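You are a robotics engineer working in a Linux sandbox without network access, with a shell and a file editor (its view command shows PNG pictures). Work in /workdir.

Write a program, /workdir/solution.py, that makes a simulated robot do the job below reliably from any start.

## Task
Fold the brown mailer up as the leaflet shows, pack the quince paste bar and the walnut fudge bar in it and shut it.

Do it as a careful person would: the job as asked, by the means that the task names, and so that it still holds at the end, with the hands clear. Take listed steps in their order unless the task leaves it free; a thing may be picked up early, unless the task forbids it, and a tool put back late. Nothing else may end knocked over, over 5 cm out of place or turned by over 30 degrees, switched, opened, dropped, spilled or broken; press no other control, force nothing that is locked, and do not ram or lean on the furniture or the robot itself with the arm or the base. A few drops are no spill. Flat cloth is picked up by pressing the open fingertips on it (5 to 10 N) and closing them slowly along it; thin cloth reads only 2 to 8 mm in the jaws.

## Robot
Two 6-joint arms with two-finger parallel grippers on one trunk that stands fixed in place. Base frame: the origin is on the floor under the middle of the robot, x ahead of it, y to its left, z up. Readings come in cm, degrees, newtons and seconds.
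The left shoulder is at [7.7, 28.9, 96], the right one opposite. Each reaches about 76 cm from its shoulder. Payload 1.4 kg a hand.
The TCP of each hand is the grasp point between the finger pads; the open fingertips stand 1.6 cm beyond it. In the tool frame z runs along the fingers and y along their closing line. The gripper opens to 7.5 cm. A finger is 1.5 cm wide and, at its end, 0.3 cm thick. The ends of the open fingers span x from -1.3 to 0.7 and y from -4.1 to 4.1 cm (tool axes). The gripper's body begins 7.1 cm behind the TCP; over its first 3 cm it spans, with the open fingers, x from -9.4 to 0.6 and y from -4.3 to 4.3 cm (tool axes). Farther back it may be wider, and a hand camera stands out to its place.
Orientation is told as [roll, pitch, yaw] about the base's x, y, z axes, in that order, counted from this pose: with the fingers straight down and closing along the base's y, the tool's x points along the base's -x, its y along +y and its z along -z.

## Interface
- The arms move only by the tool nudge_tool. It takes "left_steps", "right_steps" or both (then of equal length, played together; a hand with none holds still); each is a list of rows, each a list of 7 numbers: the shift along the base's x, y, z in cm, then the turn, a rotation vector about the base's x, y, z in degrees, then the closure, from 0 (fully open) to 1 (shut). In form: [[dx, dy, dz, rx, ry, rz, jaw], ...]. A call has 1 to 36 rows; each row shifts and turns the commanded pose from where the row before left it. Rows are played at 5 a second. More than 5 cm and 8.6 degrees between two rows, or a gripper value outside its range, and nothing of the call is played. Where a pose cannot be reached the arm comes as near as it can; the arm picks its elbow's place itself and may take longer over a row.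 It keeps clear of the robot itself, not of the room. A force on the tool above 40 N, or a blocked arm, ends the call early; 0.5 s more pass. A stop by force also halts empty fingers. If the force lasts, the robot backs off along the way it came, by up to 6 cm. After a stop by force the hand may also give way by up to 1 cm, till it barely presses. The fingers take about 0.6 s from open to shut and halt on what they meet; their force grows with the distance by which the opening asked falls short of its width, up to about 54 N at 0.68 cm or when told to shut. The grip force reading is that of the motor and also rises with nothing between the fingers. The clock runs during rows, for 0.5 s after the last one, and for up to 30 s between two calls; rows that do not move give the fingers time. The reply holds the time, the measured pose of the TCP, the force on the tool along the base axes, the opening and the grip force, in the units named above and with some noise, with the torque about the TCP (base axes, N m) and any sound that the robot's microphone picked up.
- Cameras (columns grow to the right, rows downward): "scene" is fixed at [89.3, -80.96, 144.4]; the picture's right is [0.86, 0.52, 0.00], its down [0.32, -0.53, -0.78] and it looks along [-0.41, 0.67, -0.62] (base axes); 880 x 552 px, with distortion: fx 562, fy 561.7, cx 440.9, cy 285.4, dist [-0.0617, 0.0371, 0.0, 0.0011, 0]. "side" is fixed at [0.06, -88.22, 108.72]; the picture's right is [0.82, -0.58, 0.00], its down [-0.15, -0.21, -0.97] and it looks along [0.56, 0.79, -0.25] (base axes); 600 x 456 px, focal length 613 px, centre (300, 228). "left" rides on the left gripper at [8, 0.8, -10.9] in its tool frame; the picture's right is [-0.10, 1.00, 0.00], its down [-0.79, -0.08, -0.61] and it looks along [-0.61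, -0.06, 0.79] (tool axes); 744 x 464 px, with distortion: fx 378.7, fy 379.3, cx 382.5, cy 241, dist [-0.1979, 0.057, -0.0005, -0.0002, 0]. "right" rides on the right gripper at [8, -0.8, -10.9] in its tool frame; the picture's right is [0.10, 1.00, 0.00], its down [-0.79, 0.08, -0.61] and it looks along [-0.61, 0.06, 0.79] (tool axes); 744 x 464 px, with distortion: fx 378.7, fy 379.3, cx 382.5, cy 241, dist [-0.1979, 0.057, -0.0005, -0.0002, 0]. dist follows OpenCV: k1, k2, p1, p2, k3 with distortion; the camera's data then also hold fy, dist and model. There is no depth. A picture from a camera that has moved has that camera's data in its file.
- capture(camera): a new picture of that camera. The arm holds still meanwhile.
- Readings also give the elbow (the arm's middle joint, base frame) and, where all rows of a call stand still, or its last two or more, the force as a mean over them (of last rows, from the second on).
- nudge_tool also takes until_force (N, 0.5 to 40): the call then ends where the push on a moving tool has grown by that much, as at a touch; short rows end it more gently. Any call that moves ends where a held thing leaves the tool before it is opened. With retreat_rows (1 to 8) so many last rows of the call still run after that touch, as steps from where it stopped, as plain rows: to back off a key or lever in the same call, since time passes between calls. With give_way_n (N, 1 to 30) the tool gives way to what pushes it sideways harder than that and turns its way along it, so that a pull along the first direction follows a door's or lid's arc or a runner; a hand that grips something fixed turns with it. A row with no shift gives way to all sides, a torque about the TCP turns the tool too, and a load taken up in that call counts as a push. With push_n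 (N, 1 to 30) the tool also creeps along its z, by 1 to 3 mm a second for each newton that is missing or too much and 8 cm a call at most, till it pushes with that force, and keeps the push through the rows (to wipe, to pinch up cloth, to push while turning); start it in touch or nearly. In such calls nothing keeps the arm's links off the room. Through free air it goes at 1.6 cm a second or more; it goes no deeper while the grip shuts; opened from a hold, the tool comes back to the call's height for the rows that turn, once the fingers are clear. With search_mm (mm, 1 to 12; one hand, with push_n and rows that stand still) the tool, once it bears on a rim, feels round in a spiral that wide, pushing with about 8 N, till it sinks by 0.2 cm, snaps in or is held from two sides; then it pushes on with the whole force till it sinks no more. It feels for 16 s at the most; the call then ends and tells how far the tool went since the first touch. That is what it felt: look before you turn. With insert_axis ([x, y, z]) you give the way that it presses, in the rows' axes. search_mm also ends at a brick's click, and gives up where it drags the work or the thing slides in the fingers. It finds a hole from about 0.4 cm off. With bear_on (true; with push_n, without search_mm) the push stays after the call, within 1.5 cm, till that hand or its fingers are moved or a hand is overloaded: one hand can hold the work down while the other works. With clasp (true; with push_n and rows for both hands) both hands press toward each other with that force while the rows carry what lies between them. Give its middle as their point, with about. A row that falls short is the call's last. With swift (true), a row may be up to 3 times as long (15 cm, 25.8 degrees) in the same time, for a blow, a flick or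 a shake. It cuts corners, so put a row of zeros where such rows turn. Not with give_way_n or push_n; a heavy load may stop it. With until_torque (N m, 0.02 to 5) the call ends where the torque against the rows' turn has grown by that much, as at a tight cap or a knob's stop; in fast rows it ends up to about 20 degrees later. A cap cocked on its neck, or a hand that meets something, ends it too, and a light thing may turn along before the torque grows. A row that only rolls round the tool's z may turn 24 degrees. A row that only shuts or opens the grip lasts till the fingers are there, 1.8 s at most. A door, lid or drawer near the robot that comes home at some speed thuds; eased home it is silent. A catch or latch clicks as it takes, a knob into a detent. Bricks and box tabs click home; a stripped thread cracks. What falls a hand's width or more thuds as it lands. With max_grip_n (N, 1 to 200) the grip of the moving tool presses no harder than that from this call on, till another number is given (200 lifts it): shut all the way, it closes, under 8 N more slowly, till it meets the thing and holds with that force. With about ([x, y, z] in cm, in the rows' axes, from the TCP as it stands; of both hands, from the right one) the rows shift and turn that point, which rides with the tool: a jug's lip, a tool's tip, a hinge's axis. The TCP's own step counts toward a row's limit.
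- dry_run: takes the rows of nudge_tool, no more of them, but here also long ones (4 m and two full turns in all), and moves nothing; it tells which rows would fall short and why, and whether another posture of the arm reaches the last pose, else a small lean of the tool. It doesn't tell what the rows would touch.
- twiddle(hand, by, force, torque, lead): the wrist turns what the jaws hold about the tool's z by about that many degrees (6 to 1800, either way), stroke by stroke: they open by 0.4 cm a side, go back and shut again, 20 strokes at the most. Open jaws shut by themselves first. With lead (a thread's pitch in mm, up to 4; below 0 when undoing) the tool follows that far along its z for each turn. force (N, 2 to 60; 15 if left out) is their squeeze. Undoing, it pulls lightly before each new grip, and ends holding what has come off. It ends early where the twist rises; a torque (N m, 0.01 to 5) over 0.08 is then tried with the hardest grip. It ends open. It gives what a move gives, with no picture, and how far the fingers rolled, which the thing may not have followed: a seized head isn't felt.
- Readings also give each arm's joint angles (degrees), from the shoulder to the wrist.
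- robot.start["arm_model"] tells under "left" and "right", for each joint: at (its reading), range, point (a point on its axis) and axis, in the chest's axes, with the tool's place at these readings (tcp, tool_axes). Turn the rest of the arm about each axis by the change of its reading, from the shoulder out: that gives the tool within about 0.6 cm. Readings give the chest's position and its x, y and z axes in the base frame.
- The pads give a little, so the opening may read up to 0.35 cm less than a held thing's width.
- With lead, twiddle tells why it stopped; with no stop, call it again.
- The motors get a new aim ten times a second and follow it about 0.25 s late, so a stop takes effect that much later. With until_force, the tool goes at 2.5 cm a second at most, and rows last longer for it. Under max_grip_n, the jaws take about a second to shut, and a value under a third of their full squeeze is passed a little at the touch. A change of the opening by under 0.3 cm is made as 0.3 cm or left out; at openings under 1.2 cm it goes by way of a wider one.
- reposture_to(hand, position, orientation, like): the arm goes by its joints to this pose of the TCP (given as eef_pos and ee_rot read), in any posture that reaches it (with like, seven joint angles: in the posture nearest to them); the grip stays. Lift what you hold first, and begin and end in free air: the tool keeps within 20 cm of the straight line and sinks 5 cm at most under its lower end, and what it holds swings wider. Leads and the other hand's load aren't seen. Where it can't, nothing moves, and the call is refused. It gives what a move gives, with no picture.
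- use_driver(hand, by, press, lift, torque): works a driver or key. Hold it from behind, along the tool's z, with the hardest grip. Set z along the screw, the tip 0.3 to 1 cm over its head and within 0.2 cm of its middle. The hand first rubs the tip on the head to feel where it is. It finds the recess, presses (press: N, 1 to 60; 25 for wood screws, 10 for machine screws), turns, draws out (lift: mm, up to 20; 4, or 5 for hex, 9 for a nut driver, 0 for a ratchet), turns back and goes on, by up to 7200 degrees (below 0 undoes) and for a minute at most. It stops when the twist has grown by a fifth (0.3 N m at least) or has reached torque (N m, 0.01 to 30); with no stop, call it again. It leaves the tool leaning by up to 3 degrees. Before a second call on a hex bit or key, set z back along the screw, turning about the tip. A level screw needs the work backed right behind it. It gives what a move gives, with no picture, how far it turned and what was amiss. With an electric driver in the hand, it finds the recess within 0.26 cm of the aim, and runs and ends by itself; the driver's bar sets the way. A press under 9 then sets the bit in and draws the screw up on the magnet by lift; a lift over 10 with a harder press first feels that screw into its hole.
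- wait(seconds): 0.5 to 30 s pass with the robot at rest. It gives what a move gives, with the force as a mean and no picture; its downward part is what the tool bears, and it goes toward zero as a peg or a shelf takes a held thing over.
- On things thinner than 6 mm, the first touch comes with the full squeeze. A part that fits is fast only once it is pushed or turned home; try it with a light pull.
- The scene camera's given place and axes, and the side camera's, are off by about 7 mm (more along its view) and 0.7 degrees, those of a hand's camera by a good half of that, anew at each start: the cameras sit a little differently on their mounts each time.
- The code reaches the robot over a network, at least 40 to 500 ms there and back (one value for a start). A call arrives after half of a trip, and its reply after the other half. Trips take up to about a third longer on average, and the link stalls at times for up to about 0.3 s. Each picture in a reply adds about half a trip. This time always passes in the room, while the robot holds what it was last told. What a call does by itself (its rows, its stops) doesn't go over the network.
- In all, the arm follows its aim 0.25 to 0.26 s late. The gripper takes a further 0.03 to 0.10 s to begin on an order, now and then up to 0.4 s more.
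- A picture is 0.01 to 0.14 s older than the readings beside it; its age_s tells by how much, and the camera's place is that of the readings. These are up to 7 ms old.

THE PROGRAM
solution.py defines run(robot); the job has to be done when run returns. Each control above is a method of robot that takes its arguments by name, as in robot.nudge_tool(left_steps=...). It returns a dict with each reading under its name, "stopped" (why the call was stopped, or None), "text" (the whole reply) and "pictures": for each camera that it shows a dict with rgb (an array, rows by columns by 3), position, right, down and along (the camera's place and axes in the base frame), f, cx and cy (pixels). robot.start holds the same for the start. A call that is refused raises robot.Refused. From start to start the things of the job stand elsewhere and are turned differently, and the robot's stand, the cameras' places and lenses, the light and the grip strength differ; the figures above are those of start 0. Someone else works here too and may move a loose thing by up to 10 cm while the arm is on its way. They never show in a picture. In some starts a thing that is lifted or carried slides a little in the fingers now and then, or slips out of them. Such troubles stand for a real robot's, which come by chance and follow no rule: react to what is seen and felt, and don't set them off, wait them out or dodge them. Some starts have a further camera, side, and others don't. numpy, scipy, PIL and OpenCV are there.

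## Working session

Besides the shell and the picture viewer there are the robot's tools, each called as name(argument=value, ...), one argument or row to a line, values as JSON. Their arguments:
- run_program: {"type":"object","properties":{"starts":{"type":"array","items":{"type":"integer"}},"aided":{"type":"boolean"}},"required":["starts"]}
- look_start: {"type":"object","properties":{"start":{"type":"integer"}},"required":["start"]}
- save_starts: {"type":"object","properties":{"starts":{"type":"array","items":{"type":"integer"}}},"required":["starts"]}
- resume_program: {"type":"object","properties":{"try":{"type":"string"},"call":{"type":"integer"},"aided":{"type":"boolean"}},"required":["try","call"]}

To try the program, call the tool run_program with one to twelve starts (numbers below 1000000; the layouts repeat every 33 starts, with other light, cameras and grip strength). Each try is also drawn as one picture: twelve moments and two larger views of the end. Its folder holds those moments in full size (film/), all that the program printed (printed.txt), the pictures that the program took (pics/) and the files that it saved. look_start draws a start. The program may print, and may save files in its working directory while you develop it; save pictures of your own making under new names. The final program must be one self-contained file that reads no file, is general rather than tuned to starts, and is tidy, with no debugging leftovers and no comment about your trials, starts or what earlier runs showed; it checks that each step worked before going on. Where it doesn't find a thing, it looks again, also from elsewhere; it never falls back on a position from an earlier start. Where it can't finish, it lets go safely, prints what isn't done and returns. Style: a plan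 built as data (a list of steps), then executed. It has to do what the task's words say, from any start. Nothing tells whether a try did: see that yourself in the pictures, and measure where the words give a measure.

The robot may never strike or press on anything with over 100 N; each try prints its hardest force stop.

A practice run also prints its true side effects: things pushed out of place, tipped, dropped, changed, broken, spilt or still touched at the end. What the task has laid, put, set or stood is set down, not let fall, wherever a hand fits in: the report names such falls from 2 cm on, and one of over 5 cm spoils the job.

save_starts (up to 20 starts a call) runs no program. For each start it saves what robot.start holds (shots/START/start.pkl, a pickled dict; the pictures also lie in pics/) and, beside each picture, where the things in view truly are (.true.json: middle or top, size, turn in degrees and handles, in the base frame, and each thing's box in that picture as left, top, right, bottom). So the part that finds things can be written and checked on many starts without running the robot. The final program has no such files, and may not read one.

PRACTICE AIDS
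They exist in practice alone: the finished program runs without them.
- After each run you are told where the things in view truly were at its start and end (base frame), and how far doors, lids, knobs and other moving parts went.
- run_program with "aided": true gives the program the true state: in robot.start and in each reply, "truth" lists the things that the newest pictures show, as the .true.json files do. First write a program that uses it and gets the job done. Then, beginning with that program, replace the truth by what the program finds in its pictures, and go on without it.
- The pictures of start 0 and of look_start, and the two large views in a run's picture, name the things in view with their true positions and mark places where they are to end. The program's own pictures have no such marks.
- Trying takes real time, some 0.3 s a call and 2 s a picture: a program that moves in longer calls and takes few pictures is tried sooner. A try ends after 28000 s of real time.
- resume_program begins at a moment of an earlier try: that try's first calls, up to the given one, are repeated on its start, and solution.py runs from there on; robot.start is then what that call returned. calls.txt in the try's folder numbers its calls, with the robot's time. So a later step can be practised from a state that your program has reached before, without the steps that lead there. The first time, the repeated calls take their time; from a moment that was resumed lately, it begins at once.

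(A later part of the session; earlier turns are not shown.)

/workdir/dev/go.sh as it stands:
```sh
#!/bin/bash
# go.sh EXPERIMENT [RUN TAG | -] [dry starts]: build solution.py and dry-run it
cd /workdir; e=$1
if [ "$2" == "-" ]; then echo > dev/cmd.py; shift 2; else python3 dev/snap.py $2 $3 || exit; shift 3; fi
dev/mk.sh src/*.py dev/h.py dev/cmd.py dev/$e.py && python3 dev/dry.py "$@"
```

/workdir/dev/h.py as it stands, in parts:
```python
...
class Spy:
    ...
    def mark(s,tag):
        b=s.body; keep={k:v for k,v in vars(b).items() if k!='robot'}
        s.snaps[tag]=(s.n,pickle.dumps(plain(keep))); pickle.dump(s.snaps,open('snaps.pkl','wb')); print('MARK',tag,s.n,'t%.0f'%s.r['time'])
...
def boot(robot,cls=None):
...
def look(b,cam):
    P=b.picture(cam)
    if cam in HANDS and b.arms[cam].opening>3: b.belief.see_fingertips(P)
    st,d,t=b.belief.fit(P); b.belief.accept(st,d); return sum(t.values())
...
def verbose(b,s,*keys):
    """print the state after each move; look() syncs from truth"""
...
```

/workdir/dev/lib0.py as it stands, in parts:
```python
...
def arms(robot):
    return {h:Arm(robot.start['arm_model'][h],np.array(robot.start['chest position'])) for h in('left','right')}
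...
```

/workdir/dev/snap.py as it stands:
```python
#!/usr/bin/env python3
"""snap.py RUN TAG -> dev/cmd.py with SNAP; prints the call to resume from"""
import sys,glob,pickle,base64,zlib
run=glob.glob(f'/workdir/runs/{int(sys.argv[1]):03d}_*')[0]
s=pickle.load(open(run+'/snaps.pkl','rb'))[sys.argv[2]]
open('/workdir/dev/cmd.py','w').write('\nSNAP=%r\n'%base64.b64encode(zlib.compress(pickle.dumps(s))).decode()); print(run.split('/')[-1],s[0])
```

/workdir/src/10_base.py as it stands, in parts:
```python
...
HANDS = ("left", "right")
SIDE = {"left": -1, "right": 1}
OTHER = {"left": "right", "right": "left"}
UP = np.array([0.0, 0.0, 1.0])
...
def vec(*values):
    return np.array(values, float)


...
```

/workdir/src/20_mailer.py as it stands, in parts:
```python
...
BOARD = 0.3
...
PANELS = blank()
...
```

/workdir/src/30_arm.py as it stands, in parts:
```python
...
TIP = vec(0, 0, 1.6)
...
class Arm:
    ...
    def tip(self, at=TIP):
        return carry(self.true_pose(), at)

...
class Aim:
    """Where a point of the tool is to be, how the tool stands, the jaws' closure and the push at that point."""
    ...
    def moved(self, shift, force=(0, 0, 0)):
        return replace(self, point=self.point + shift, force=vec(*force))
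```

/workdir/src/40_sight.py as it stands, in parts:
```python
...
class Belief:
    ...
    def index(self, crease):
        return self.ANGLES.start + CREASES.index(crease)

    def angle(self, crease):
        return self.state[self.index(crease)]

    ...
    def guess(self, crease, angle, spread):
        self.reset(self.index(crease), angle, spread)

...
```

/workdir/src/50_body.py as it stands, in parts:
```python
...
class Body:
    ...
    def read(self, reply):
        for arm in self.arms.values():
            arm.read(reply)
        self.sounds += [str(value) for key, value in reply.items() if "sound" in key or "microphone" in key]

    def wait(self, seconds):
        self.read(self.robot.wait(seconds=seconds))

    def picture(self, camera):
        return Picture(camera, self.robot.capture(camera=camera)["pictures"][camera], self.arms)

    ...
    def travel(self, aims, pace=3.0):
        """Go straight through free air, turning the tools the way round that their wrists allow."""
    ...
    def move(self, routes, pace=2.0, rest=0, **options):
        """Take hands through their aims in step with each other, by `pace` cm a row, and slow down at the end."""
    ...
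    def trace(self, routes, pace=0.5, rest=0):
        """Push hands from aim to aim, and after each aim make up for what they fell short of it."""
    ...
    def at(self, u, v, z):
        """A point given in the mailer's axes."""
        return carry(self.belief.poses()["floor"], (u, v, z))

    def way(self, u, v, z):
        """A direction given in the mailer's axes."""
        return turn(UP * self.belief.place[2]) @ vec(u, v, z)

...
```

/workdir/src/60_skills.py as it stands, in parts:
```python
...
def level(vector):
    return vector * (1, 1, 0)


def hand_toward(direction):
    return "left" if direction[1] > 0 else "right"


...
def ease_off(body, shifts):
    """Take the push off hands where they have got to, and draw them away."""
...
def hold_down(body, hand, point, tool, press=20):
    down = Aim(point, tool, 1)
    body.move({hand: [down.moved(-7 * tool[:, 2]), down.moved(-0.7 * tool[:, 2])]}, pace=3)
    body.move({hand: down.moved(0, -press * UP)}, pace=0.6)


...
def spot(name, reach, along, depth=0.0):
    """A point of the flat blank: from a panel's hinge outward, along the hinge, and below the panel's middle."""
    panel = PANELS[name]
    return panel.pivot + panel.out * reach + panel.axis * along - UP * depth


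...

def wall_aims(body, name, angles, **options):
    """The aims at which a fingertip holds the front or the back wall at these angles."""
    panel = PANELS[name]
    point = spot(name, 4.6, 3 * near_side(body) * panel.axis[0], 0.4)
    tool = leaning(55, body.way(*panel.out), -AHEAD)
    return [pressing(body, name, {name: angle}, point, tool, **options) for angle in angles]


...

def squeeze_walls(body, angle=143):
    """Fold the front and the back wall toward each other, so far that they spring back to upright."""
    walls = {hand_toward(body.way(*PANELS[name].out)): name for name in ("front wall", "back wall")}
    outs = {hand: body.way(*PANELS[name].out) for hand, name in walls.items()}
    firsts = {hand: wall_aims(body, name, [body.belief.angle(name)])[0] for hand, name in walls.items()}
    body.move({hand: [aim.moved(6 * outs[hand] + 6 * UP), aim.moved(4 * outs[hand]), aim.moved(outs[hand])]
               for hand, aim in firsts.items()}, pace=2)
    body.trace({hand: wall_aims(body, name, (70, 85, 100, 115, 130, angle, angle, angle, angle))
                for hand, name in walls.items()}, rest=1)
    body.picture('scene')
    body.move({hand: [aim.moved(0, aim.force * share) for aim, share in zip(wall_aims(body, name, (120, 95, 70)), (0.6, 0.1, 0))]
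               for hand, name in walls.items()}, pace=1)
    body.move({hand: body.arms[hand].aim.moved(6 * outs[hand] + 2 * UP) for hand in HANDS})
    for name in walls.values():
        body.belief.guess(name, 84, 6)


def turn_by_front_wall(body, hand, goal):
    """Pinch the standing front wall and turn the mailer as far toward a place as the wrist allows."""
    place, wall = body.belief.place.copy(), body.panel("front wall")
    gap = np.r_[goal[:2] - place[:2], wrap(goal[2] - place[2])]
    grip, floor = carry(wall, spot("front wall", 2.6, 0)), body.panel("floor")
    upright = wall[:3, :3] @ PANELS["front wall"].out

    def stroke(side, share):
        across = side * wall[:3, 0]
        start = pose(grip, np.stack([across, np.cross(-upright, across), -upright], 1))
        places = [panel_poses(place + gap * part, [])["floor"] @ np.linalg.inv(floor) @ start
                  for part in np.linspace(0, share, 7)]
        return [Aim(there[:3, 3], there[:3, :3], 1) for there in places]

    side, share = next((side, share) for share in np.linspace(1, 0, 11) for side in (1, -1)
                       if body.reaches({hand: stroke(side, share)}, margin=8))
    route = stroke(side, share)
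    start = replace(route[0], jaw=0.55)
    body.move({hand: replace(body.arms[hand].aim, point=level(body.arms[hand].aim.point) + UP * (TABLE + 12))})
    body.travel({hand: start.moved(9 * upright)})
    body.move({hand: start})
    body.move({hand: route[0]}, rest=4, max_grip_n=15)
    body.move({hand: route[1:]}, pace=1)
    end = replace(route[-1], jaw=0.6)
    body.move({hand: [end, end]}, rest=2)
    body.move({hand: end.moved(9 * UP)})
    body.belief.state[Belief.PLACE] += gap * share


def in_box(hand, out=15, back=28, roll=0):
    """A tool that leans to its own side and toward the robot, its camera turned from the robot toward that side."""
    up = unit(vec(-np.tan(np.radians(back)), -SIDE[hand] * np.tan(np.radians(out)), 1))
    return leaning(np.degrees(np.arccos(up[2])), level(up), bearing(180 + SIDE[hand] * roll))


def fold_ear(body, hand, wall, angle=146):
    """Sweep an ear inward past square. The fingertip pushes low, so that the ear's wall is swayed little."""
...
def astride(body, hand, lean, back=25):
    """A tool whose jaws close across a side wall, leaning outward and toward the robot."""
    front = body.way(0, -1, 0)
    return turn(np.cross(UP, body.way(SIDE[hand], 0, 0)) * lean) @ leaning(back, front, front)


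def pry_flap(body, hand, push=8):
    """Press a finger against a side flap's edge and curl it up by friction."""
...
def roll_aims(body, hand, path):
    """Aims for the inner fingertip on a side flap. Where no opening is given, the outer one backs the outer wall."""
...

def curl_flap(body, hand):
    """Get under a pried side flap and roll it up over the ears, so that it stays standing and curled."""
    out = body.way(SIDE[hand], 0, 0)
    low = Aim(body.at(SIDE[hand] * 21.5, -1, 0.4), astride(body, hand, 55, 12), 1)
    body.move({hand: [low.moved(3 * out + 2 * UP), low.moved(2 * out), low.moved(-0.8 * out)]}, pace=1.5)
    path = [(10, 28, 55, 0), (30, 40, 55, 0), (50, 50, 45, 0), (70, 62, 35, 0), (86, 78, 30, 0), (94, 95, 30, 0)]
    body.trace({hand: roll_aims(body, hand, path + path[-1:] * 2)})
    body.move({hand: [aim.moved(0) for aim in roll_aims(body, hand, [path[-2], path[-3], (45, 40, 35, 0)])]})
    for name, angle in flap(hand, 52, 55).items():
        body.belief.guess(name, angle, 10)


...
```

resume_program(
  try="034_start22",
  call=194,
  aided=true,
)

```text
start 22: the program ran to its end; ended at 493 s after 60 calls; force stops 0; side effects: none; picture: runs/035_start22/film.png
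truly, at the start (base frame, cm): brown mailer middle [42.1, -17.7, 74.1], turned 6.0 degrees; quince paste bar middle [35.1, 20.1, 74.9], turned -131.0 degrees; brown mailer inside top [42.0, -17.3, 74.3], turned 6.0 degrees; walnut fudge bar middle [43.0, -50.0, 74.8], turned -104.0 degrees; brown mailer left lid wing middle [30.0, -1.5, 74.1], turned to 0.0 degrees (shut 90.0, open 0.0); brown mailer tuck flap middle [39.6, 7.6, 74.1], turned to -0.0 degrees (shut 90.0, open 0.0); brown mailer left back ear middle [29.8, -10.3, 74.1], turned to 0.0 degrees (shut 90.0, open 0.0); brown mailer lid middle [40.4, -0.5, 74.1], turned to -0.0 degrees (shut 90.0, open 0.0); brown mailer back wall middle [41.2, -9.0, 74.1], turned to -0.0 degrees (shut 90.0, open 0.0); brown mailer left outer wall middle [29.7, -18.9, 74.1], turned to -0.0 degrees (shut 90.0, open 0.0); brown mailer left wall top middle [26.4, -19.2, 74.1], turned to -0.0 degrees (shut 90.0, open 0.0); brown mailer left inner wall middle [23.1, -19.6, 74.1], turned to -0.0 degrees (shut 90.0, open 0.0); brown mailer right lid wing middle [50.8, 0.5, 74.1], turned to 0.0 degrees (shut 90.0, open 0.0); brown mailer right back ear middle [52.7, -8.1, 74.1], turned to 0.0 degrees (shut 90.0, open 0.0); brown mailer left front ear middle [31.5, -27.3, 74.1], turned to -0.0 degrees (shut 90.0, open 0.0); brown mailer front wall middle [42.9, -26.3, 74.1], turned to 0.0 degrees (shut 90.0, open 0.0)
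truly, at the end (base frame, cm): brown mailer middle [40.8, -1.4, 74.1], turned -108.0 degrees; quince paste bar middle [33.9, 42.3, 74.9], turned -144.0 degrees; brown mailer inside top [41.2, -1.5, 74.3], turned -108.0 degrees; walnut fudge bar middle [43.0, -50.0, 74.8], turned -104.0 degrees; brown mailer right inner wall middle [37.4, -12.0, 81.4], turned to 67.6 degrees (shut 90.0, open 0.0); brown mailer left lid wing middle [52.4, 5.9, 85.4], turned to 0.1 degrees (shut 90.0, open 0.0); brown mailer right front ear middle [34.4, -9.0, 77.5], turned to 86.0 degrees (shut 90.0, open 0.0); brown mailer right wall top middle [36.7, -14.1, 79.2], turned to 22.2 degrees (shut 90.0, open 0.0); brown mailer left back ear middle [47.9, 6.8, 77.6], turned to 66.6 degrees (shut 90.0, open 0.0); brown mailer right outer wall middle [37.4, -12.1, 76.5], turned to 50.6 degrees (shut 90.0, open 0.0); brown mailer right back ear middle [41.8, -11.4, 77.6], turned to 84.2 degrees (shut 90.0, open 0.0); brown mailer left front ear middle [40.1, 9.2, 77.5], turned to 68.0 degrees (shut 90.0, open 0.0); brown mailer right lid wing middle [46.0, -14.0, 85.4], turned to 0.1 degrees (shut 90.0, open 0.0); brown mailer lid middle [49.2, -4.1, 85.3], turned to -0.3 degrees (shut 90.0, open 0.0); brown mailer front wall middle [34.9, 0.5, 77.1], turned to 79.1 degrees (shut 90.0, open 0.0); brown mailer left outer wall middle [44.6, 10.4, 74.2], turned to 0.4 degrees (shut 90.0, open 0.0)
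truly, parts that move: brown mailer left lid wing turns from 90 (shut) to 0 (open) degrees: 0 at the start, 0 to 0.1 on the way, 0.1 at the end; brown mailer tuck flap turns from 90 (shut) to 0 (open) degrees: -0 at the start, -0 to 10.9 on the way, 10.9 at the end; brown mailer left back ear turns from 90 (shut) to 0 (open) degrees: 0 at the start, 0 to 85 on the way, 66.6 at the end; brown mailer lid turns from 90 (shut) to 0 (open) degrees: -0 at the start, -0.4 to -0 on the way, -0.3 at the end; brown mailer back wall turns from 90 (shut) to 0 (open) degrees: -0 at the start, -0 to 77.3 on the way, 76.5 at the end; brown mailer left outer wall turns from 90 (shut) to 0 (open) degrees: -0 at the start, -0 to 2.7 on the way, 0.4 at the end; brown mailer left wall top turns from 90 (shut) to 0 (open) degrees: -0 at the start, -0 to 1.3 on the way, 1.1 at the end; brown mailer left inner wall turns from 90 (shut) to 0 (open) degrees: -0 at the start, -0 to -0 on the way, -0 at the end
0.6 0.5)F(1 -2 -0) 
200 l(-5.2 -6.3 4.3)e(-0.2 -0.2 -0.2)F(-0 -4 1) 
201 l(-5.2 -6.3 4.3)e(-0.2 -0.2 -0.2)F(-1 -5 0) 
202  fwall=79
look M(42.8,-0.7,74.1 y-99 t0) bwall=74 fwall=79 Lbear=84 Lfear=86 Rbear=84 Rfear=86
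204  tuck=11
look M(42.8,-0.7,74.1 y-99 t0) bwall=72 fwall=79 Lbear=84 Lfear=86 Rbear=84 Rfear=86 Rin=21 Rtop=4 tuck=11?
219 r(19.6 -1.3 4.1)e(0.1 -0.3 0.0)F(1 2 -0) Rin=26 Rout=8 Rtop=7
220 r(16.9 -1.2 7.5)e(0.1 -0.2 -0.2)F(1 0 -2) Rin=36 Rout=26 Rtop=12
221 r(12.8 -0.8 10.1)e(-0.0 0.2 0.3)F(2 -1 -1) Rin=39 Rout=50
222 r(8.4 -0.8 10.2)e(-0.1 0.2 0.3)F(1 -1 0) Rbear=86 Rin=37 Rout=79
223 r(5.3 -0.7 8.2)e(0.1 0.3 -0.0)F(3 -2 2) Rbear=100 Rfear=106 Rin=55 Rout=93 Rtop=22
224 r(4.2 -0.7 6.2)e(0.2 0.3 0.0)F(2 -1 3) Rfear=103 Rin=69 Rtop=37
225 r(3.9 -0.9 6.2)e(-0.0 0.1 0.0)F(1 2 3) Rbear=98 Rfear=100
226 r(4.1 -1.0 6.0)e(0.1 0.0 -0.2)F(-0 1 1) Rbear=95 Rfear=94 Rin=73 Rout=91
227  Rbear=84 Rfear=86 Rin=37 Rout=50 Rtop=18
look M(42.8,-0.7,74.1 y-99 t0) bwall=72 fwall=79 Lbear=84 Lfear=86 Rbear=84 Rfear=86 Rin=37 Rout=50 Rtop=18 tuck=11?
MARK curled 229 t451
233 l(-9.3 -0.3 5.7)e(-0.1 -0.3 -0.1)F(-0 -0 4) bwall=74
234 l(-9.3 -0.2 5.6)e(-0.1 -0.2 0.0)F(-1 -3 5) 
235 l(-9.3 -0.2 5.3)e(-0.1 -0.2 0.1)F(-1 -1 11) bwall=76
236 l(-9.3 -0.2 5.1)e(-0.1 -0.4 -0.3)F(-2 -1 10) fwall=83
look M(42.8,-0.7,74.1 y-99 t0) bwall=76 fwall=83 Lbear=84 Lfear=85 Rbear=84 Rfear=86 Rin=37 Rout=50 Rtop=18 tuck=11?
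MARK pressed 237 t462
240 r(10.2 -1.0 10.2)e(-0.3 0.0 0.1)F(1 -0 -0) Rout=65
241 r(5.8 -0.9 8.3)e(0.3 0.1 -0.0)F(1 0 2) Rbear=88 Rfear=89 Rin=56 Rout=85 Rtop=27
242 r(4.3 -1.0 6.6)e(-0.1 -0.0 0.1)F(2 -1 2) Rbear=92 Rin=67 Rout=90 Rtop=33
243 r(4.5 -1.0 5.0)e(-0.1 0.0 0.0)F(3 -1 2) Rfear=91 Rin=84 Rtop=36
244 r(5.3 -0.9 3.9)e(-0.1 0.1 0.3)F(3 -1 3) Rin=100
245 r(6.4 -0.7 3.3)e(-0.2 0.3 0.8)F(2 -3 9) Rin=113
246 r(7.1 -0.7 3.2)e(-0.6 0.3 1.1)F(3 -3 14) Rbear=90 Rtop=38
247 r(7.5 -0.5 2.8)e(-0.9 0.5 1.0)F(2 -5 17) Rfear=89 Rtop=40
249  Lout=3 Rin=116 Rtop=44 M(42.8,-0.6,74.6 y-99 t3)
squeezed 2.29
250  Lbear=79 Lfear=80 Lout=1 Rin=110 Rtop=35 M(42.8,-0.8,74.2 y-99 t0)
251  fwall=92 Lbear=60 Lfear=64 Rbear=84 Rin=68 Rout=51 Rtop=22 M(40.8,-1.4,74.2 y-108 t0)
look M(40.8,-1.4,74.2 y-108 t0) bwall=76 fwall=92 Lbear=60 Lfear=64 Rbear=84 Rfear=89 Rin=68 Rout=51 Rtop=22 tuck=11?
MARK locked 252 t490
253  fwall=79 Lbear=67 Lfear=68 Rfear=86
look M(40.8,-1.4,74.1 y-108 t0) bwall=76? fwall=79 Lbear=67 Lfear=68 Rbear=84 Rfear=86 Rin=68 Rout=51 Rtop=22 tuck=11
MARK one 254 t492
```

```bash
cd /workdir && head -32 runs/035_start22/printed.txt | cut -c1-170
```

```text
look M(42.8,-0.7,74.1 y-99 t0) bwall=74 fwall=72 Lbear=84 Lfear=86 Rbear=84 Rfear=86
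196  bwall=74 fwall=72 Lbear=84 Lfear=86 Rbear=84 Rfear=86 M(42.8,-0.7,74.1 y-99 t0)
198 l(-4.7 -6.2 4.9)e(0.3 1.7 1.0)F(-0 -3 -1) fwall=92
199 l(-4.8 -6.3 4.9)e(0.2 0.6 0.5)F(1 -2 -0) 
200 l(-5.2 -6.3 4.3)e(-0.2 -0.2 -0.2)F(-0 -4 1) 
201 l(-5.2 -6.3 4.3)e(-0.2 -0.2 -0.2)F(-1 -5 0) 
202  fwall=79
look M(42.8,-0.7,74.1 y-99 t0) bwall=74 fwall=79 Lbear=84 Lfear=86 Rbear=84 Rfear=86
204  tuck=11
look M(42.8,-0.7,74.1 y-99 t0) bwall=72 fwall=79 Lbear=84 Lfear=86 Rbear=84 Rfear=86 Rin=21 Rtop=4 tuck=11?
219 r(19.6 -1.3 4.1)e(0.1 -0.3 0.0)F(1 2 -0) Rin=26 Rout=8 Rtop=7
220 r(16.9 -1.2 7.5)e(0.1 -0.2 -0.2)F(1 0 -2) Rin=36 Rout=26 Rtop=12
221 r(12.8 -0.8 10.1)e(-0.0 0.2 0.3)F(2 -1 -1) Rin=39 Rout=50
222 r(8.4 -0.8 10.2)e(-0.1 0.2 0.3)F(1 -1 0) Rbear=86 Rin=37 Rout=79
223 r(5.3 -0.7 8.2)e(0.1 0.3 -0.0)F(3 -2 2) Rbear=100 Rfear=106 Rin=55 Rout=93 Rtop=22
224 r(4.2 -0.7 6.2)e(0.2 0.3 0.0)F(2 -1 3) Rfear=103 Rin=69 Rtop=37
225 r(3.9 -0.9 6.2)e(-0.0 0.1 0.0)F(1 2 3) Rbear=98 Rfear=100
226 r(4.1 -1.0 6.0)e(0.1 0.0 -0.2)F(-0 1 1) Rbear=95 Rfear=94 Rin=73 Rout=91
227  Rbear=84 Rfear=86 Rin=37 Rout=50 Rtop=18
look M(42.8,-0.7,74.1 y-99 t0) bwall=72 fwall=79 Lbear=84 Lfear=86 Rbear=84 Rfear=86 Rin=37 Rout=50 Rtop=18 tuck=11?
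MARK curled 229 t451
233 l(-9.3 -0.3 5.7)e(-0.1 -0.3 -0.1)F(-0 -0 4) bwall=74
234 l(-9.3 -0.2 5.6)e(-0.1 -0.2 0.0)F(-1 -3 5) 
235 l(-9.3 -0.2 5.3)e(-0.1 -0.2 0.1)F(-1 -1 11) bwall=76
236 l(-9.3 -0.2 5.1)e(-0.1 -0.4 -0.3)F(-2 -1 10) fwall=83
look M(42.8,-0.7,74.1 y-99 t0) bwall=76 fwall=83 Lbear=84 Lfear=85 Rbear=84 Rfear=86 Rin=37 Rout=50 Rtop=18 tuck=11?
MARK pressed 237 t462
240 r(10.2 -1.0 10.2)e(-0.3 0.0 0.1)F(1 -0 -0) Rout=65
241 r(5.8 -0.9 8.3)e(0.3 0.1 -0.0)F(1 0 2) Rbear=88 Rfear=89 Rin=56 Rout=85 Rtop=27
242 r(4.3 -1.0 6.6)e(-0.1 -0.0 0.1)F(2 -1 2) Rbear=92 Rin=67 Rout=90 Rtop=33
243 r(4.5 -1.0 5.0)e(-0.1 0.0 0.0)F(3 -1 2) Rfear=91 Rin=84 Rtop=36
244 r(5.3 -0.9 3.9)e(-0.1 0.1 0.3)F(3 -1 3) Rin=100
```

```bash
cd /workdir; awk '/MARK back/,/MARK walls/' runs/032_start22/printed.txt | cut -c1-190; awk '/MARK A/,/MARK back/' runs/032_start22/printed.txt | cut -c1-120
```

```text
MARK back 77 t161
78  bwall=51 M(40.0,-11.2,74.2 y1 t0)
79 r(-3.3 -7.0 4.9)e(-0.3 0.6 0.6)F(0 -2 -1) l(-2.7 7.0 4.9)e(0.3 -0.6 0.5)F(-1 2 -1) bwall=80 fwall=63 M(40.0,-10.9,75.0 y-1 t8)
80 r(-3.2 -6.4 4.8)e(-0.2 0.0 0.1)F(-1 -3 -1) l(-2.8 6.3 4.9)e(0.2 -0.1 0.2)F(1 3 -0) bwall=87 fwall=70 M(39.7,-10.2,75.4 y1 t3)
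81 r(-2.7 -5.5 4.2)e(0.3 -0.3 -0.5)F(1 -4 -0) l(-3.1 5.7 4.1)e(-0.1 0.4 -0.7)F(-1 5 1) bwall=102 fwall=81 M(40.0,-10.2,74.9 y2 t8)
82 r(-3.0 -4.5 3.4)e(0.0 -0.4 -1.1)F(1 -4 -1) l(-3.4 4.4 3.9)e(-0.4 0.3 -0.6)F(-2 5 2) bwall=134 M(39.6,-8.9,74.6 y3 t4)
83 r(-3.0 -4.2 2.7)e(0.0 -1.2 -1.2)F(1 -7 -1) l(-3.4 3.9 3.5)e(-0.4 0.9 -0.4)F(-2 8 5) bwall=138 fwall=94 Lbear=-4 Rbear=-4 M(39.6,-9.0,74.1 y3 t0)
84 r(-2.8 -2.9 2.6)e(0.2 -0.6 -0.6)F(3 -7 0) l(-3.1 3.0 3.4)e(-0.1 0.7 0.2)F(-2 11 9) bwall=142 fwall=133 Lbear=-11 lid=-3 Rbear=-11 M(39.8,-9.5,74.1 y2 t0)
85 r(-2.8 -2.8 2.9)e(0.2 -0.5 -0.3)F(2 -9 0) l(-3.0 2.5 3.3)e(-0.0 0.3 0.1)F(-3 13 9) fwall=135 Lbear=-15 lid=-8 Rbear=-15 tuck=11 M(39.9,-9.9,74.1 y2 t0)
86 r(-2.8 -2.6 3.0)e(0.2 -0.4 -0.2)F(2 -10 -1) l(-3.0 2.5 3.3)e(-0.0 0.2 0.0)F(-2 15 11) bwall=144 Lbear=-17 Lfear=-2 lid=-10 Rbear=-17 Rfear=-2
87 r(-2.8 -2.5 3.0)e(0.2 -0.3 -0.3)F(2 -11 1) l(-3.0 2.4 3.3)e(-0.0 0.2 0.0)F(-2 15 12) fwall=138 Lfear=-4 lid=-12 Rfear=-4
89  bwall=83 fwall=79 Lbear=-5 Lfear=-1 lid=-0 Rbear=-5 Rfear=-1 M(39.6,-10.0,74.1 y2 t0)
look M(39.6,-10.0,74.1 y2 t0) bwall=83 fwall=79 Lbear=-5 Rbear=-5 tuck=11
MARK walls 91 t184
MARK A 28 t47
32 r(-2.9 -11.5 0.4)e(0.1 0.3 0.3)F(1 -15 6) 
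33 r(-2.9 -10.8 3.1)e(0.1 -0.1 -0.5)F(1 -16 2) fwall=27
34  fwall=10
look M(40.1,-10.3,74.1 y3 t0) fwall=10
36 r(-2.7 -13.7 0.7)e(0.3 -0.4 0.4)F(-4 -1 4) 
37 r(-3.3 -10.8 0.7)e(-0.3 0.4 0.4)F(1 -3 -0) 
38 r(-3.2 -10.7 0.7)e(-0.2 -0.2 0.4)F(-3 -4 2) 
39 r(-3.1 -10.5 0.7)e(-0.1 -0.5 0.4)F(-1 -7 5) fwall=12
40 r(-3.1 -10.0 1.8)e(-0.1 -0.0 0.1)F(1 -2 -3) fwall=25
41 r(-3.1 -9.3 2.9)e(-0.1 -0.1 -0.2)F(1 -5 -3) fwall=38
42 r(-3.1 -8.0 4.0)e(-0.1 -0.1 -0.2)F(2 -6 -3) fwall=57
43 r(-3.1 -6.3 4.7)e(-0.1 0.2 0.0)F(3 -5 -3) fwall=81
44 r(-3.1 -5.1 4.7)e(-0.1 0.2 -0.0)F(2 -5 -2) fwall=98
45 r(-3.1 -5.1 5.0)e(-0.1 0.2 0.2)F(-2 -2 0) 
46  fwall=50
MARK front 47 t90
53 l(-3.0 28.2 0.1)e(0.0 -0.0 0.0)F(-2 15 1) 
54 l(-2.9 27.5 2.7)e(0.1 0.2 -0.5)F(-0 15 2) tuck=29
55  tuck=11
look M(40.1,-10.3,74.2 y3 t0) fwall=50 tuck=11
60 l(-2.9 30.0 0.3)e(0.1 0.3 -0.0)F(-2 1 4) 
61 l(-3.2 27.0 0.3)e(-0.2 -0.3 0.0)F(0 3 -1) tuck=14
62 l(-3.1 26.2 0.3)e(-0.1 0.1 0.0)F(0 4 -2) lid=2
63 l(-3.1 26.0 0.3)e(-0.1 0.8 -0.0)F(-0 9 0) tuck=20
65  bwall=94 lid=9 tuck=15
66  bwall=44 lid=1 tuck=13
68 l(-2.6 8.5 4.3)e(0.4 -0.9 1.5)F(-1 2 1) bwall=59
69 l(-3.1 8.3 3.9)e(-0.1 -0.3 0.2)F(1 1 1) 
70 l(-3.2 7.9 3.9)e(-0.2 0.3 -0.5)F(-0 3 -1) bwall=62
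71 l(-3.2 6.7 4.1)e(-0.2 0.3 -0.6)F(-1 3 -2) bwall=79
72 l(-2.9 5.5 4.5)e(0.1 0.3 -0.3)F(-2 4 1) bwall=96
73 l(-2.9 5.1 4.7)e(0.1 -0.2 -0.0)F(-1 4 0) bwall=101
75  bwall=56
76  bwall=49
look M(40.1,-10.3,74.1 y3 t0) bwall=49 fwall=50 tuck=13
MARK back 77 t161
```

```bash
cd /workdir && python3 - <<'EOF'
p='/workdir/src/60_skills.py'; s=open(p).read()
def cut(s,a,b): i=s.index(a); j=s.index(b,i) if b else len(s); return s[:i],s[j:]
h,t=cut(s,'def squeeze_walls','def turn_by_front_wall')
s=h+'''def squeeze_walls(body, angle=150):
    """Fold the front and the back wall toward each other, so far that they spring back to upright."""
    walls = {hand_toward(body.way(*PANELS[name].out)): name for name in ("front wall", "back wall")}
    outs = {hand: body.way(*PANELS[name].out) for hand, name in walls.items()}
    firsts = {hand: wall_aims(body, name, [body.belief.angle(name)], 5.2)[0] for hand, name in walls.items()}
    body.move({hand: [aim.moved(6 * outs[hand] + 6 * UP), aim.moved(4 * outs[hand]), aim.moved(outs[hand])]
               for hand, aim in firsts.items()}, pace=2)
    routes = {}
    for hand, name in walls.items():
        routes[hand] = [aim.moved(0, level(aim.force) * 0.7) for aim in wall_aims(body, name, (70, 85), 4.9)]
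        routes[hand] += wall_aims(body, name, (100, 115, 130), 4.9)
        routes[hand] += wall_aims(body, name, [141], 4.9, extra=6) + wall_aims(body, name, [angle] * 3, 4.9, extra=13)
    body.trace(routes, rest=2)
    body.wait(4)
    body.picture('scene')
    body.move({hand: [aim.moved(0, aim.force * share) for aim, share in zip(wall_aims(body, name, (120, 95, 70)), (0.6, 0.1, 0))]
               for hand, name in walls.items()}, pace=1)
    body.move({hand: body.arms[hand].aim.moved(6 * outs[hand] + 2 * UP) for hand in HANDS})
    for name in walls.values():
        body.belief.guess(name, 88, 6)


'''+t
s=s.replace("def wall_aims(body, name, angles, **options):","def wall_aims(body, name, angles, reach=4.6, **options):").replace("point = spot(name, 4.6, 3 *","point = spot(name, reach, 3 *")
h,t=cut(s,'def curl_flap',None)
s=h+'''def straighten_walls(body, hand):
    """Nudge the front and the back wall upright: leaning, they hold their ears too high for a side flap to roll over."""
    out, back = body.way(SIDE[hand], 0, 0), body.way(0, 1, 0)
    touch = Aim(body.at(SIDE[hand] * 7, -6.7, 3.8), in_box(hand, 20, 35), 1)
    body.travel({hand: touch.moved(-3.5 * back + 8 * UP)})
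    body.move({hand: [touch.moved(-3.5 * back), touch.moved(0, 2 * back)]}, pace=1.5, rest=6)
    body.move({hand: [touch.moved(-1.5 * back), touch.moved(-3 * back + 11 * UP)]}, pace=1.5)
    touch = Aim(body.at(SIDE[hand] * 7.8, 6.5, 2.8), astride(body, hand, 50, 0), 1)
    way_in = [touch.moved(10 * out + 5 * back + 10 * UP), touch.moved(8 * out + 5 * back), touch.moved(5 * back)]
    body.travel({hand: touch.moved(10 * out - 8 * back + 12 * UP)})
    body.move({hand: way_in}, pace=2.5)
    body.move({hand: touch.moved(0, -2 * back)}, pace=1, rest=6)
    body.move({hand: [touch.moved(1.5 * back), touch.moved(8 * out + 2 * back), touch.moved(12 * out + 8 * UP)]})


def roll_flap(body, hand):
    """Roll a side flap up, over the ears and down into the box, and squeeze it till its tabs click into the floor."""
    out = body.way(SIDE[hand], 0, 0)
    if body.belief.angle(f"{hand} outer wall") < 25:
        low = Aim(body.at(SIDE[hand] * 21.5, -1, 0.4), astride(body, hand, 55, 12), 1)
        body.move({hand: [low.moved(3 * out + 2 * UP), low.moved(2 * out), low.moved(-0.8 * out)]}, pace=1.5)
        path = [(10, 28, 55, 0), (30, 40, 55, 0), (50, 50, 45, 3), (70, 62, 35, 6)]
    else:
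        path = [(40, 45, 35, 6), (60, 58, 35, 6)]
        body.travel({hand: roll_aims(body, hand, path)[0].moved(2 * out + 2 * UP)})
    path += [(84, 78, 30, 6.6), (90, 95, 22, None), (90, 115, 6, None)]
    aims = roll_aims(body, hand, path + [(90, curl, 0, None) for curl in (135, 155, 170, 180)])
    body.trace({hand: aims})
    body.picture('scene')
    here = replace(aims[-1], point=body.arms[hand].tip(), at=TIP).moved(0)
    body.move({hand: replace(here, jaw=1)}, rest=5, max_grip_n=25)
    print('squeezed', body.arms[hand].opening)
    body.move({hand: replace(here, jaw=0.6)}, rest=3)
    body.move({hand: body.arms[hand].aim.moved(-9 * here.axes[:, 2])})
'''
open(p,'w').write(s)
EOF
cat >> dev/h.py <<'EOF'
def holder(b,o):
    b.travel({o:Aim(b.at(SIDE[o]*4,-5,13),in_box(o,10,24),1)}); hold_down(b,o,b.at(SIDE[o]*2,-0.3,BOARD),in_box(o,10,24))
def unhold(b,o):
    ease_off(b,{o:-12*in_box(o,10,24)[:,2]}); b.move({o:b.arms[o].aim.moved(b.way(SIDE[o]*14,0,0))},pace=3)
def Q(b,on=True): b.keys=['quiet'] if on else []
EOF
cat > dev/e10.py <<'EOF'

def run(robot):
    s,b=boot(robot); verbose(b,s); b.look()
    squeeze_walls(b); b.look(); s.mark('walls'); Q(b)
    b.move({'left':Aim(vec(34,28,88),in_box('left'),1)})
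    turn_by_front_wall(b,'right',vec(41,0,-90)); b.look()
    turn_by_front_wall(b,'right',vec(41,0,-90)); b.look(); s.mark('B')
    for hand in ('left','right'):
        o=OTHER[hand]
        b.travel({hand:Aim(b.at(SIDE[hand]*20,0,13),in_box(hand,30,5,-72),1)}); holder(b,o)
        fold_ear(b,hand,'front'); b.look()
        fold_ear(b,hand,'back'); b.look()
        if hand=='left': unhold(b,o)
    s.mark('ears'); Q(b,0)
    straighten_walls(b,hand); b.look(); s.mark('straight'); Q(b)
    b.travel({hand:Aim(b.at(SIDE[hand]*23,0,9),astride(b,hand,15,0),0.55)})
    pry_flap(b,hand); b.look(); s.mark('pried'); Q(b,0)
    roll_flap(b,hand); b.look(); s.mark('one')
EOF
dev/go.sh e10 32 back
```

```text
032_start22 77
22 dry ok 173 s []
```

resume_program(
  try="032_start22",
  call=77,
  aided=true,
)

```text
start 22: the program crashed; ended at 361 s after 97 calls; force stops 0; side effects: sweets box is still touched; picture: runs/036_start22/film.png
truly, at the start (base frame, cm): brown mailer middle [42.1, -17.7, 74.1], turned 6.0 degrees; quince paste bar middle [35.1, 20.1, 74.9], turned -131.0 degrees; brown mailer inside top [42.0, -17.3, 74.3], turned 6.0 degrees; walnut fudge bar middle [43.0, -50.0, 74.8], turned -104.0 degrees; brown mailer left lid wing middle [30.0, -1.5, 74.1], turned to 0.0 degrees (shut 90.0, open 0.0); brown mailer tuck flap middle [39.6, 7.6, 74.1], turned to -0.0 degrees (shut 90.0, open 0.0); brown mailer left back ear middle [29.8, -10.3, 74.1], turned to 0.0 degrees (shut 90.0, open 0.0); brown mailer lid middle [40.4, -0.5, 74.1], turned to -0.0 degrees (shut 90.0, open 0.0); brown mailer back wall middle [41.2, -9.0, 74.1], turned to -0.0 degrees (shut 90.0, open 0.0); brown mailer left outer wall middle [29.7, -18.9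, 74.1], turned to -0.0 degrees (shut 90.0, open 0.0); brown mailer left wall top middle [26.4, -19.2, 74.1], turned to -0.0 degrees (shut 90.0, open 0.0); brown mailer left inner wall middle [23.1, -19.6, 74.1], turned to -0.0 degrees (shut 90.0, open 0.0); brown mailer right lid wing middle [50.8, 0.5, 74.1], turned to 0.0 degrees (shut 90.0, open 0.0); brown mailer right back ear middle [52.7, -8.1, 74.1], turned to 0.0 degrees (shut 90.0, open 0.0); brown mailer left front ear middle [31.5, -27.3, 74.1], turned to -0.0 degrees (shut 90.0, open 0.0); brown mailer front wall middle [42.9, -26.3, 74.1], turned to 0.0 degrees (shut 90.0, open 0.0)
truly, at the end (base frame, cm): brown mailer middle [41.2, 0.0, 74.1], turned -90.0 degrees; quince paste bar middle [33.9, 42.3, 74.9], turned -144.0 degrees; brown mailer inside top [41.6, 0.0, 74.3], turned -90.0 degrees; walnut fudge bar middle [43.0, -50.0, 74.8], turned -104.0 degrees; brown mailer front wall middle [35.0, 0.0, 77.1], turned to 78.9 degrees (shut 90.0, open 0.0); brown mailer left front ear middle [37.5, 9.2, 77.5], turned to 85.6 degrees (shut 90.0, open 0.0); brown mailer back wall middle [47.3, 0.0, 77.2], turned to 81.2 degrees (shut 90.0, open 0.0); brown mailer left back ear middle [44.9, 9.3, 77.4], turned to 82.2 degrees (shut 90.0, open 0.0); brown mailer right front ear middle [37.4, -9.1, 77.5], turned to 87.3 degrees (shut 90.0, open 0.0); brown mailer left outer wall middle [41.2, 12.4, 74.2], turned to 0.1 degrees (shut 90.0, open 0.0); brown mailer right back ear middle [44.8, -9.4, 77.4], turned to 81.6 degrees (shut 90.0, open 0.0); brown mailer lid middle [49.4, 0.0, 85.4], turned to -8.6 degrees (shut 90.0, open 0.0); brown mailer left wall top middle [41.2, 15.8, 74.2], turned to -0.0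 degrees (shut 90.0, open 0.0); brown mailer right outer wall middle [41.2, -12.4, 74.2], turned to 0.2 degrees (shut 90.0, open 0.0); brown mailer left lid wing middle [49.5, 10.4, 85.5], turned to -0.1 degrees (shut 90.0, open 0.0); brown mailer right wall top middle [41.2, -15.8, 74.2], turned to 0.0 degrees (shut 90.0, open 0.0)
truly, parts that move: brown mailer left lid wing turns from 90 (shut) to 0 (open) degrees: 0 at the start, -0.1 to 0.1 on the way, -0.1 at the end; brown mailer tuck flap turns from 90 (shut) to 0 (open) degrees: -0 at the start, -0 to 29.3 on the way, 10.4 at the end; brown mailer left back ear turns from 90 (shut) to 0 (open) degrees: 0 at the start, -49.2 to 150 on the way, 82.2 at the end; brown mailer lid turns from 90 (shut) to 0 (open) degrees: -0 at the start, -23.6 to 9.8 on the way, -8.6 at the end; brown mailer back wall turns from 90 (shut) to 0 (open) degrees: -0 at the start, -0 to 153.5 on the way, 81.2 at the end; brown mailer left outer wall turns from 90 (shut) to 0 (open) degrees: -0 at the start, -0 to 0.2 on the way, 0.1 at the end; brown mailer left wall top turns from 90 (shut) to 0 (open) degrees: -0 at the start, -0 to -0 on the way, -0 at the end; brown mailer left inner wall turns from 90 (shut) to 0 (open) degrees: -0 at the start, -0 to -0 on the way, -0 at the end
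)e(-0.1 -0.7 -0.5)F(1 -14 12) l(-3.0 1.6 3.4)e(0.0 0.0 0.4)F(-1 16 23) bwall=152 fwall=143 Lbear=-37 Lfear=-14 lid=-18 Rbear=-37 Rfear=-14
88 r(-3.1 -2.2 2.4)e(-0.1 -0.6 -0.6)F(0 -15 13) l(-3.0 1.6 3.2)e(0.0 -0.0 0.3)F(-2 17 24) Lbear=-47 Lfear=-17 lid=-21 Rbear=-47 Rfear=-17
91  bwall=90 fwall=86 Lbear=-25 Lfear=-6 lid=-9 Rbear=-25 Rfear=-6 M(39.6,-9.0,74.1 y3 t0)
look M(39.6,-9.0,74.1 y3 t0) bwall=90 fwall=86 Lbear=-25 Lfear=-6 lid=-9 Rbear=-25 Rfear=-6 tuck=10
MARK walls 93 t191
look M(41.0,-1.9,74.1 y-71 t0) bwall=88 fwall=83 Lbear=-25 Lfear=-6 lid=-9 Rbear=-25? Rfear=-6 tuck=10
look M(41.2,0.0,74.1 y-90 t0) bwall=86 fwall=82 Lbear=-25? Lfear=-6 lid=-9 Rbear=-25 Rfear=-6 tuck=10
MARK B 110 t232
look M(41.2,0.0,74.1 y-90 t0) bwall=86 fwall=79 Lbear=-25 Lfear=86 lid=-9 Rbear=-25 Rfear=-6 tuck=10?
look M(41.2,0.0,74.1 y-90 t0) bwall=80 fwall=79 Lbear=82 Lfear=86 lid=-9 Rbear=-25 Rfear=-6 tuck=10?
look M(41.2,0.0,74.1 y-90 t0) bwall=80 fwall=79 Lbear=82 Lfear=86 lid=-9 Rbear=-25 Rfear=87 tuck=10?
look M(41.2,0.0,74.1 y-90 t0) bwall=81 fwall=79 Lbear=82 Lfear=86 lid=-9 Rbear=82 Rfear=87 tuck=10?
MARK ears 172 t355
  EXTRA 174 {'right hand out of reach, approached as far as the arm can': "row 4 (row 4: the arm would meet the robot's body; short by 1.4 cm and 0.0 degrees)"} None
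Traceback (most recent call last):
  File "solution.py", line 1114, in run
    straighten_walls(b,hand); b.look(); s.mark('straight'); Q(b)
    ~~~~~~~~~~~~~~~~^^^^^^^^
  File "solution.py", line 962, in straighten_walls
    body.move({hand: [touch.moved(-3.5 * back), touch.moved(0, 2 * back)]}, pace=1.5, rest=6)
    ~~~~~~~~~^^^^^^^^^^^^^^^^^^^^^^^^^^^^^^^^^^^^^^^^^^^^^^^^^^^^^^^^^^^^^^^^^^^^^^^^^^^^^^^^
  File "solution.py", line 1083, in mv
    move(routes,*a,**k); o=[]; W=want.pop(0) if want else None
    ~~~~^^^^^^^^^^^^^^^
  File "solution.py", line 602, in move
    self.play(arms, commands + commands[-1:] * rest, **options)
    ~~~~~~~~~^^^^^^^^^^^^^^^^^^^^^^^^^^^^^^^^^^^^^^^^^^^^^^^^^^
  File "solution.py", line 626, in play
    raise Trouble(f"the move was cut short ({fault})")
<run_path>.Trouble: the move was cut short (right hand out of reach, approached as far as the arm can: row 4 (row 4: the arm would meet the robot's body; short by 1.4 cm and 0.0 degrees))
```

```bash
cd /workdir && awk '/MARK ears/{exit} {print}' runs/036_start22/printed.txt | cut -c1-190
```

```text
look M(40.1,-10.3,74.1 y3 t0) bwall=49 fwall=50 tuck=13
79  bwall=51 fwall=50 tuck=13 M(40.0,-11.2,74.2 y1 t0)
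80 r(-3.2 -7.6 4.6)e(-0.2 0.1 -0.1)F(1 -3 0) l(-2.7 7.5 4.7)e(0.3 -0.2 0.1)F(-2 1 1) bwall=71 fwall=58 M(40.2,-11.1,74.9 y-1 t7)
81 r(-3.0 -6.5 4.9)e(0.0 -0.0 -0.1)F(2 -4 -2) l(-2.9 6.4 5.0)e(0.1 -0.0 -0.0)F(-1 4 -0) bwall=89 fwall=69 M(40.2,-10.5,74.9 y1 t8)
82 r(-3.1 -5.1 4.7)e(-0.1 0.1 -0.3)F(1 -4 -1) l(-2.9 4.9 5.3)e(0.1 -0.3 0.3)F(-2 4 3) bwall=115 fwall=80 M(39.9,-9.6,74.8 y1 t6)
83 r(-3.0 -4.1 4.4)e(0.0 -0.2 -0.4)F(0 -5 -0) l(-3.1 4.0 4.6)e(-0.1 0.1 -0.2)F(-0 5 2) bwall=135 fwall=82 M(39.8,-8.6,74.6 y3 t4)
84 r(-3.0 -3.3 3.7)e(-0.0 -0.5 -0.5)F(1 -5 -1) l(-3.0 3.4 4.1)e(-0.0 0.6 -0.0)F(-1 6 4) bwall=139 fwall=102 Lbear=-6 Rbear=-6 M(39.8,-8.6,74.1 y3 t0)
85 r(-3.1 -2.6 2.7)e(-0.1 -0.5 -0.8)F(-1 -7 4) l(-2.9 2.2 3.9)e(0.1 0.1 0.3)F(-1 9 12) bwall=144 fwall=135 Lbear=-14 lid=-6 Rbear=-14 M(39.9,-9.4,74.1 y3 t0)
86 r(-3.0 -2.4 2.5)e(-0.0 -0.8 -0.4)F(1 -10 11) l(-3.0 1.8 3.6)e(0.0 0.2 0.6)F(-1 15 23) bwall=148 fwall=140 Lbear=-26 Lfear=-7 lid=-13 Rbear=-26 Rfear=-7 tuck=11
87 r(-3.1 -2.3 2.4)e(-0.1 -0.7 -0.5)F(1 -14 12) l(-3.0 1.6 3.4)e(0.0 0.0 0.4)F(-1 16 23) bwall=152 fwall=143 Lbear=-37 Lfear=-14 lid=-18 Rbear=-37 Rfear=-14
88 r(-3.1 -2.2 2.4)e(-0.1 -0.6 -0.6)F(0 -15 13) l(-3.0 1.6 3.2)e(0.0 -0.0 0.3)F(-2 17 24) Lbear=-47 Lfear=-17 lid=-21 Rbear=-47 Rfear=-17
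91  bwall=90 fwall=86 Lbear=-25 Lfear=-6 lid=-9 Rbear=-25 Rfear=-6 M(39.6,-9.0,74.1 y3 t0)
look M(39.6,-9.0,74.1 y3 t0) bwall=90 fwall=86 Lbear=-25 Lfear=-6 lid=-9 Rbear=-25 Rfear=-6 tuck=10
MARK walls 93 t191
look M(41.0,-1.9,74.1 y-71 t0) bwall=88 fwall=83 Lbear=-25 Lfear=-6 lid=-9 Rbear=-25? Rfear=-6 tuck=10
look M(41.2,0.0,74.1 y-90 t0) bwall=86 fwall=82 Lbear=-25? Lfear=-6 lid=-9 Rbear=-25 Rfear=-6 tuck=10
MARK B 110 t232
look M(41.2,0.0,74.1 y-90 t0) bwall=86 fwall=79 Lbear=-25 Lfear=86 lid=-9 Rbear=-25 Rfear=-6 tuck=10?
look M(41.2,0.0,74.1 y-90 t0) bwall=80 fwall=79 Lbear=82 Lfear=86 lid=-9 Rbear=-25 Rfear=-6 tuck=10?
look M(41.2,0.0,74.1 y-90 t0) bwall=80 fwall=79 Lbear=82 Lfear=86 lid=-9 Rbear=-25 Rfear=87 tuck=10?
look M(41.2,0.0,74.1 y-90 t0) bwall=81 fwall=79 Lbear=82 Lfear=86 lid=-9 Rbear=82 Rfear=87 tuck=10?
```

```bash
cd /workdir && python3 - <<'EOF'
p='/workdir/src/60_skills.py'; s=open(p).read()
s=s.replace("touch = Aim(body.at(SIDE[hand] * 7, -6.7, 3.8), in_box(hand, 20, 35), 1)","touch = Aim(body.at(SIDE[hand] * 7.5, -6.2, 3.2), in_box(hand, 30, 20, -72), 1)")
open(p,'w').write(s)
EOF
cat > dev/e10.py <<'EOF'

def run(robot):
    s,b=boot(robot); verbose(b,s); b.look(); hand='right'
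    straighten_walls(b,hand); b.look(); s.mark('straight'); Q(b)
    b.travel({hand:Aim(b.at(SIDE[hand]*23,0,9),astride(b,hand,15,0),0.55)})
    pry_flap(b,hand); b.look(); s.mark('pried'); Q(b,0)
    roll_flap(b,hand); b.look(); s.mark('one')
EOF
dev/go.sh e10 36 ears
```

```text
036_start22 172
22 dry ok 51 s []
```

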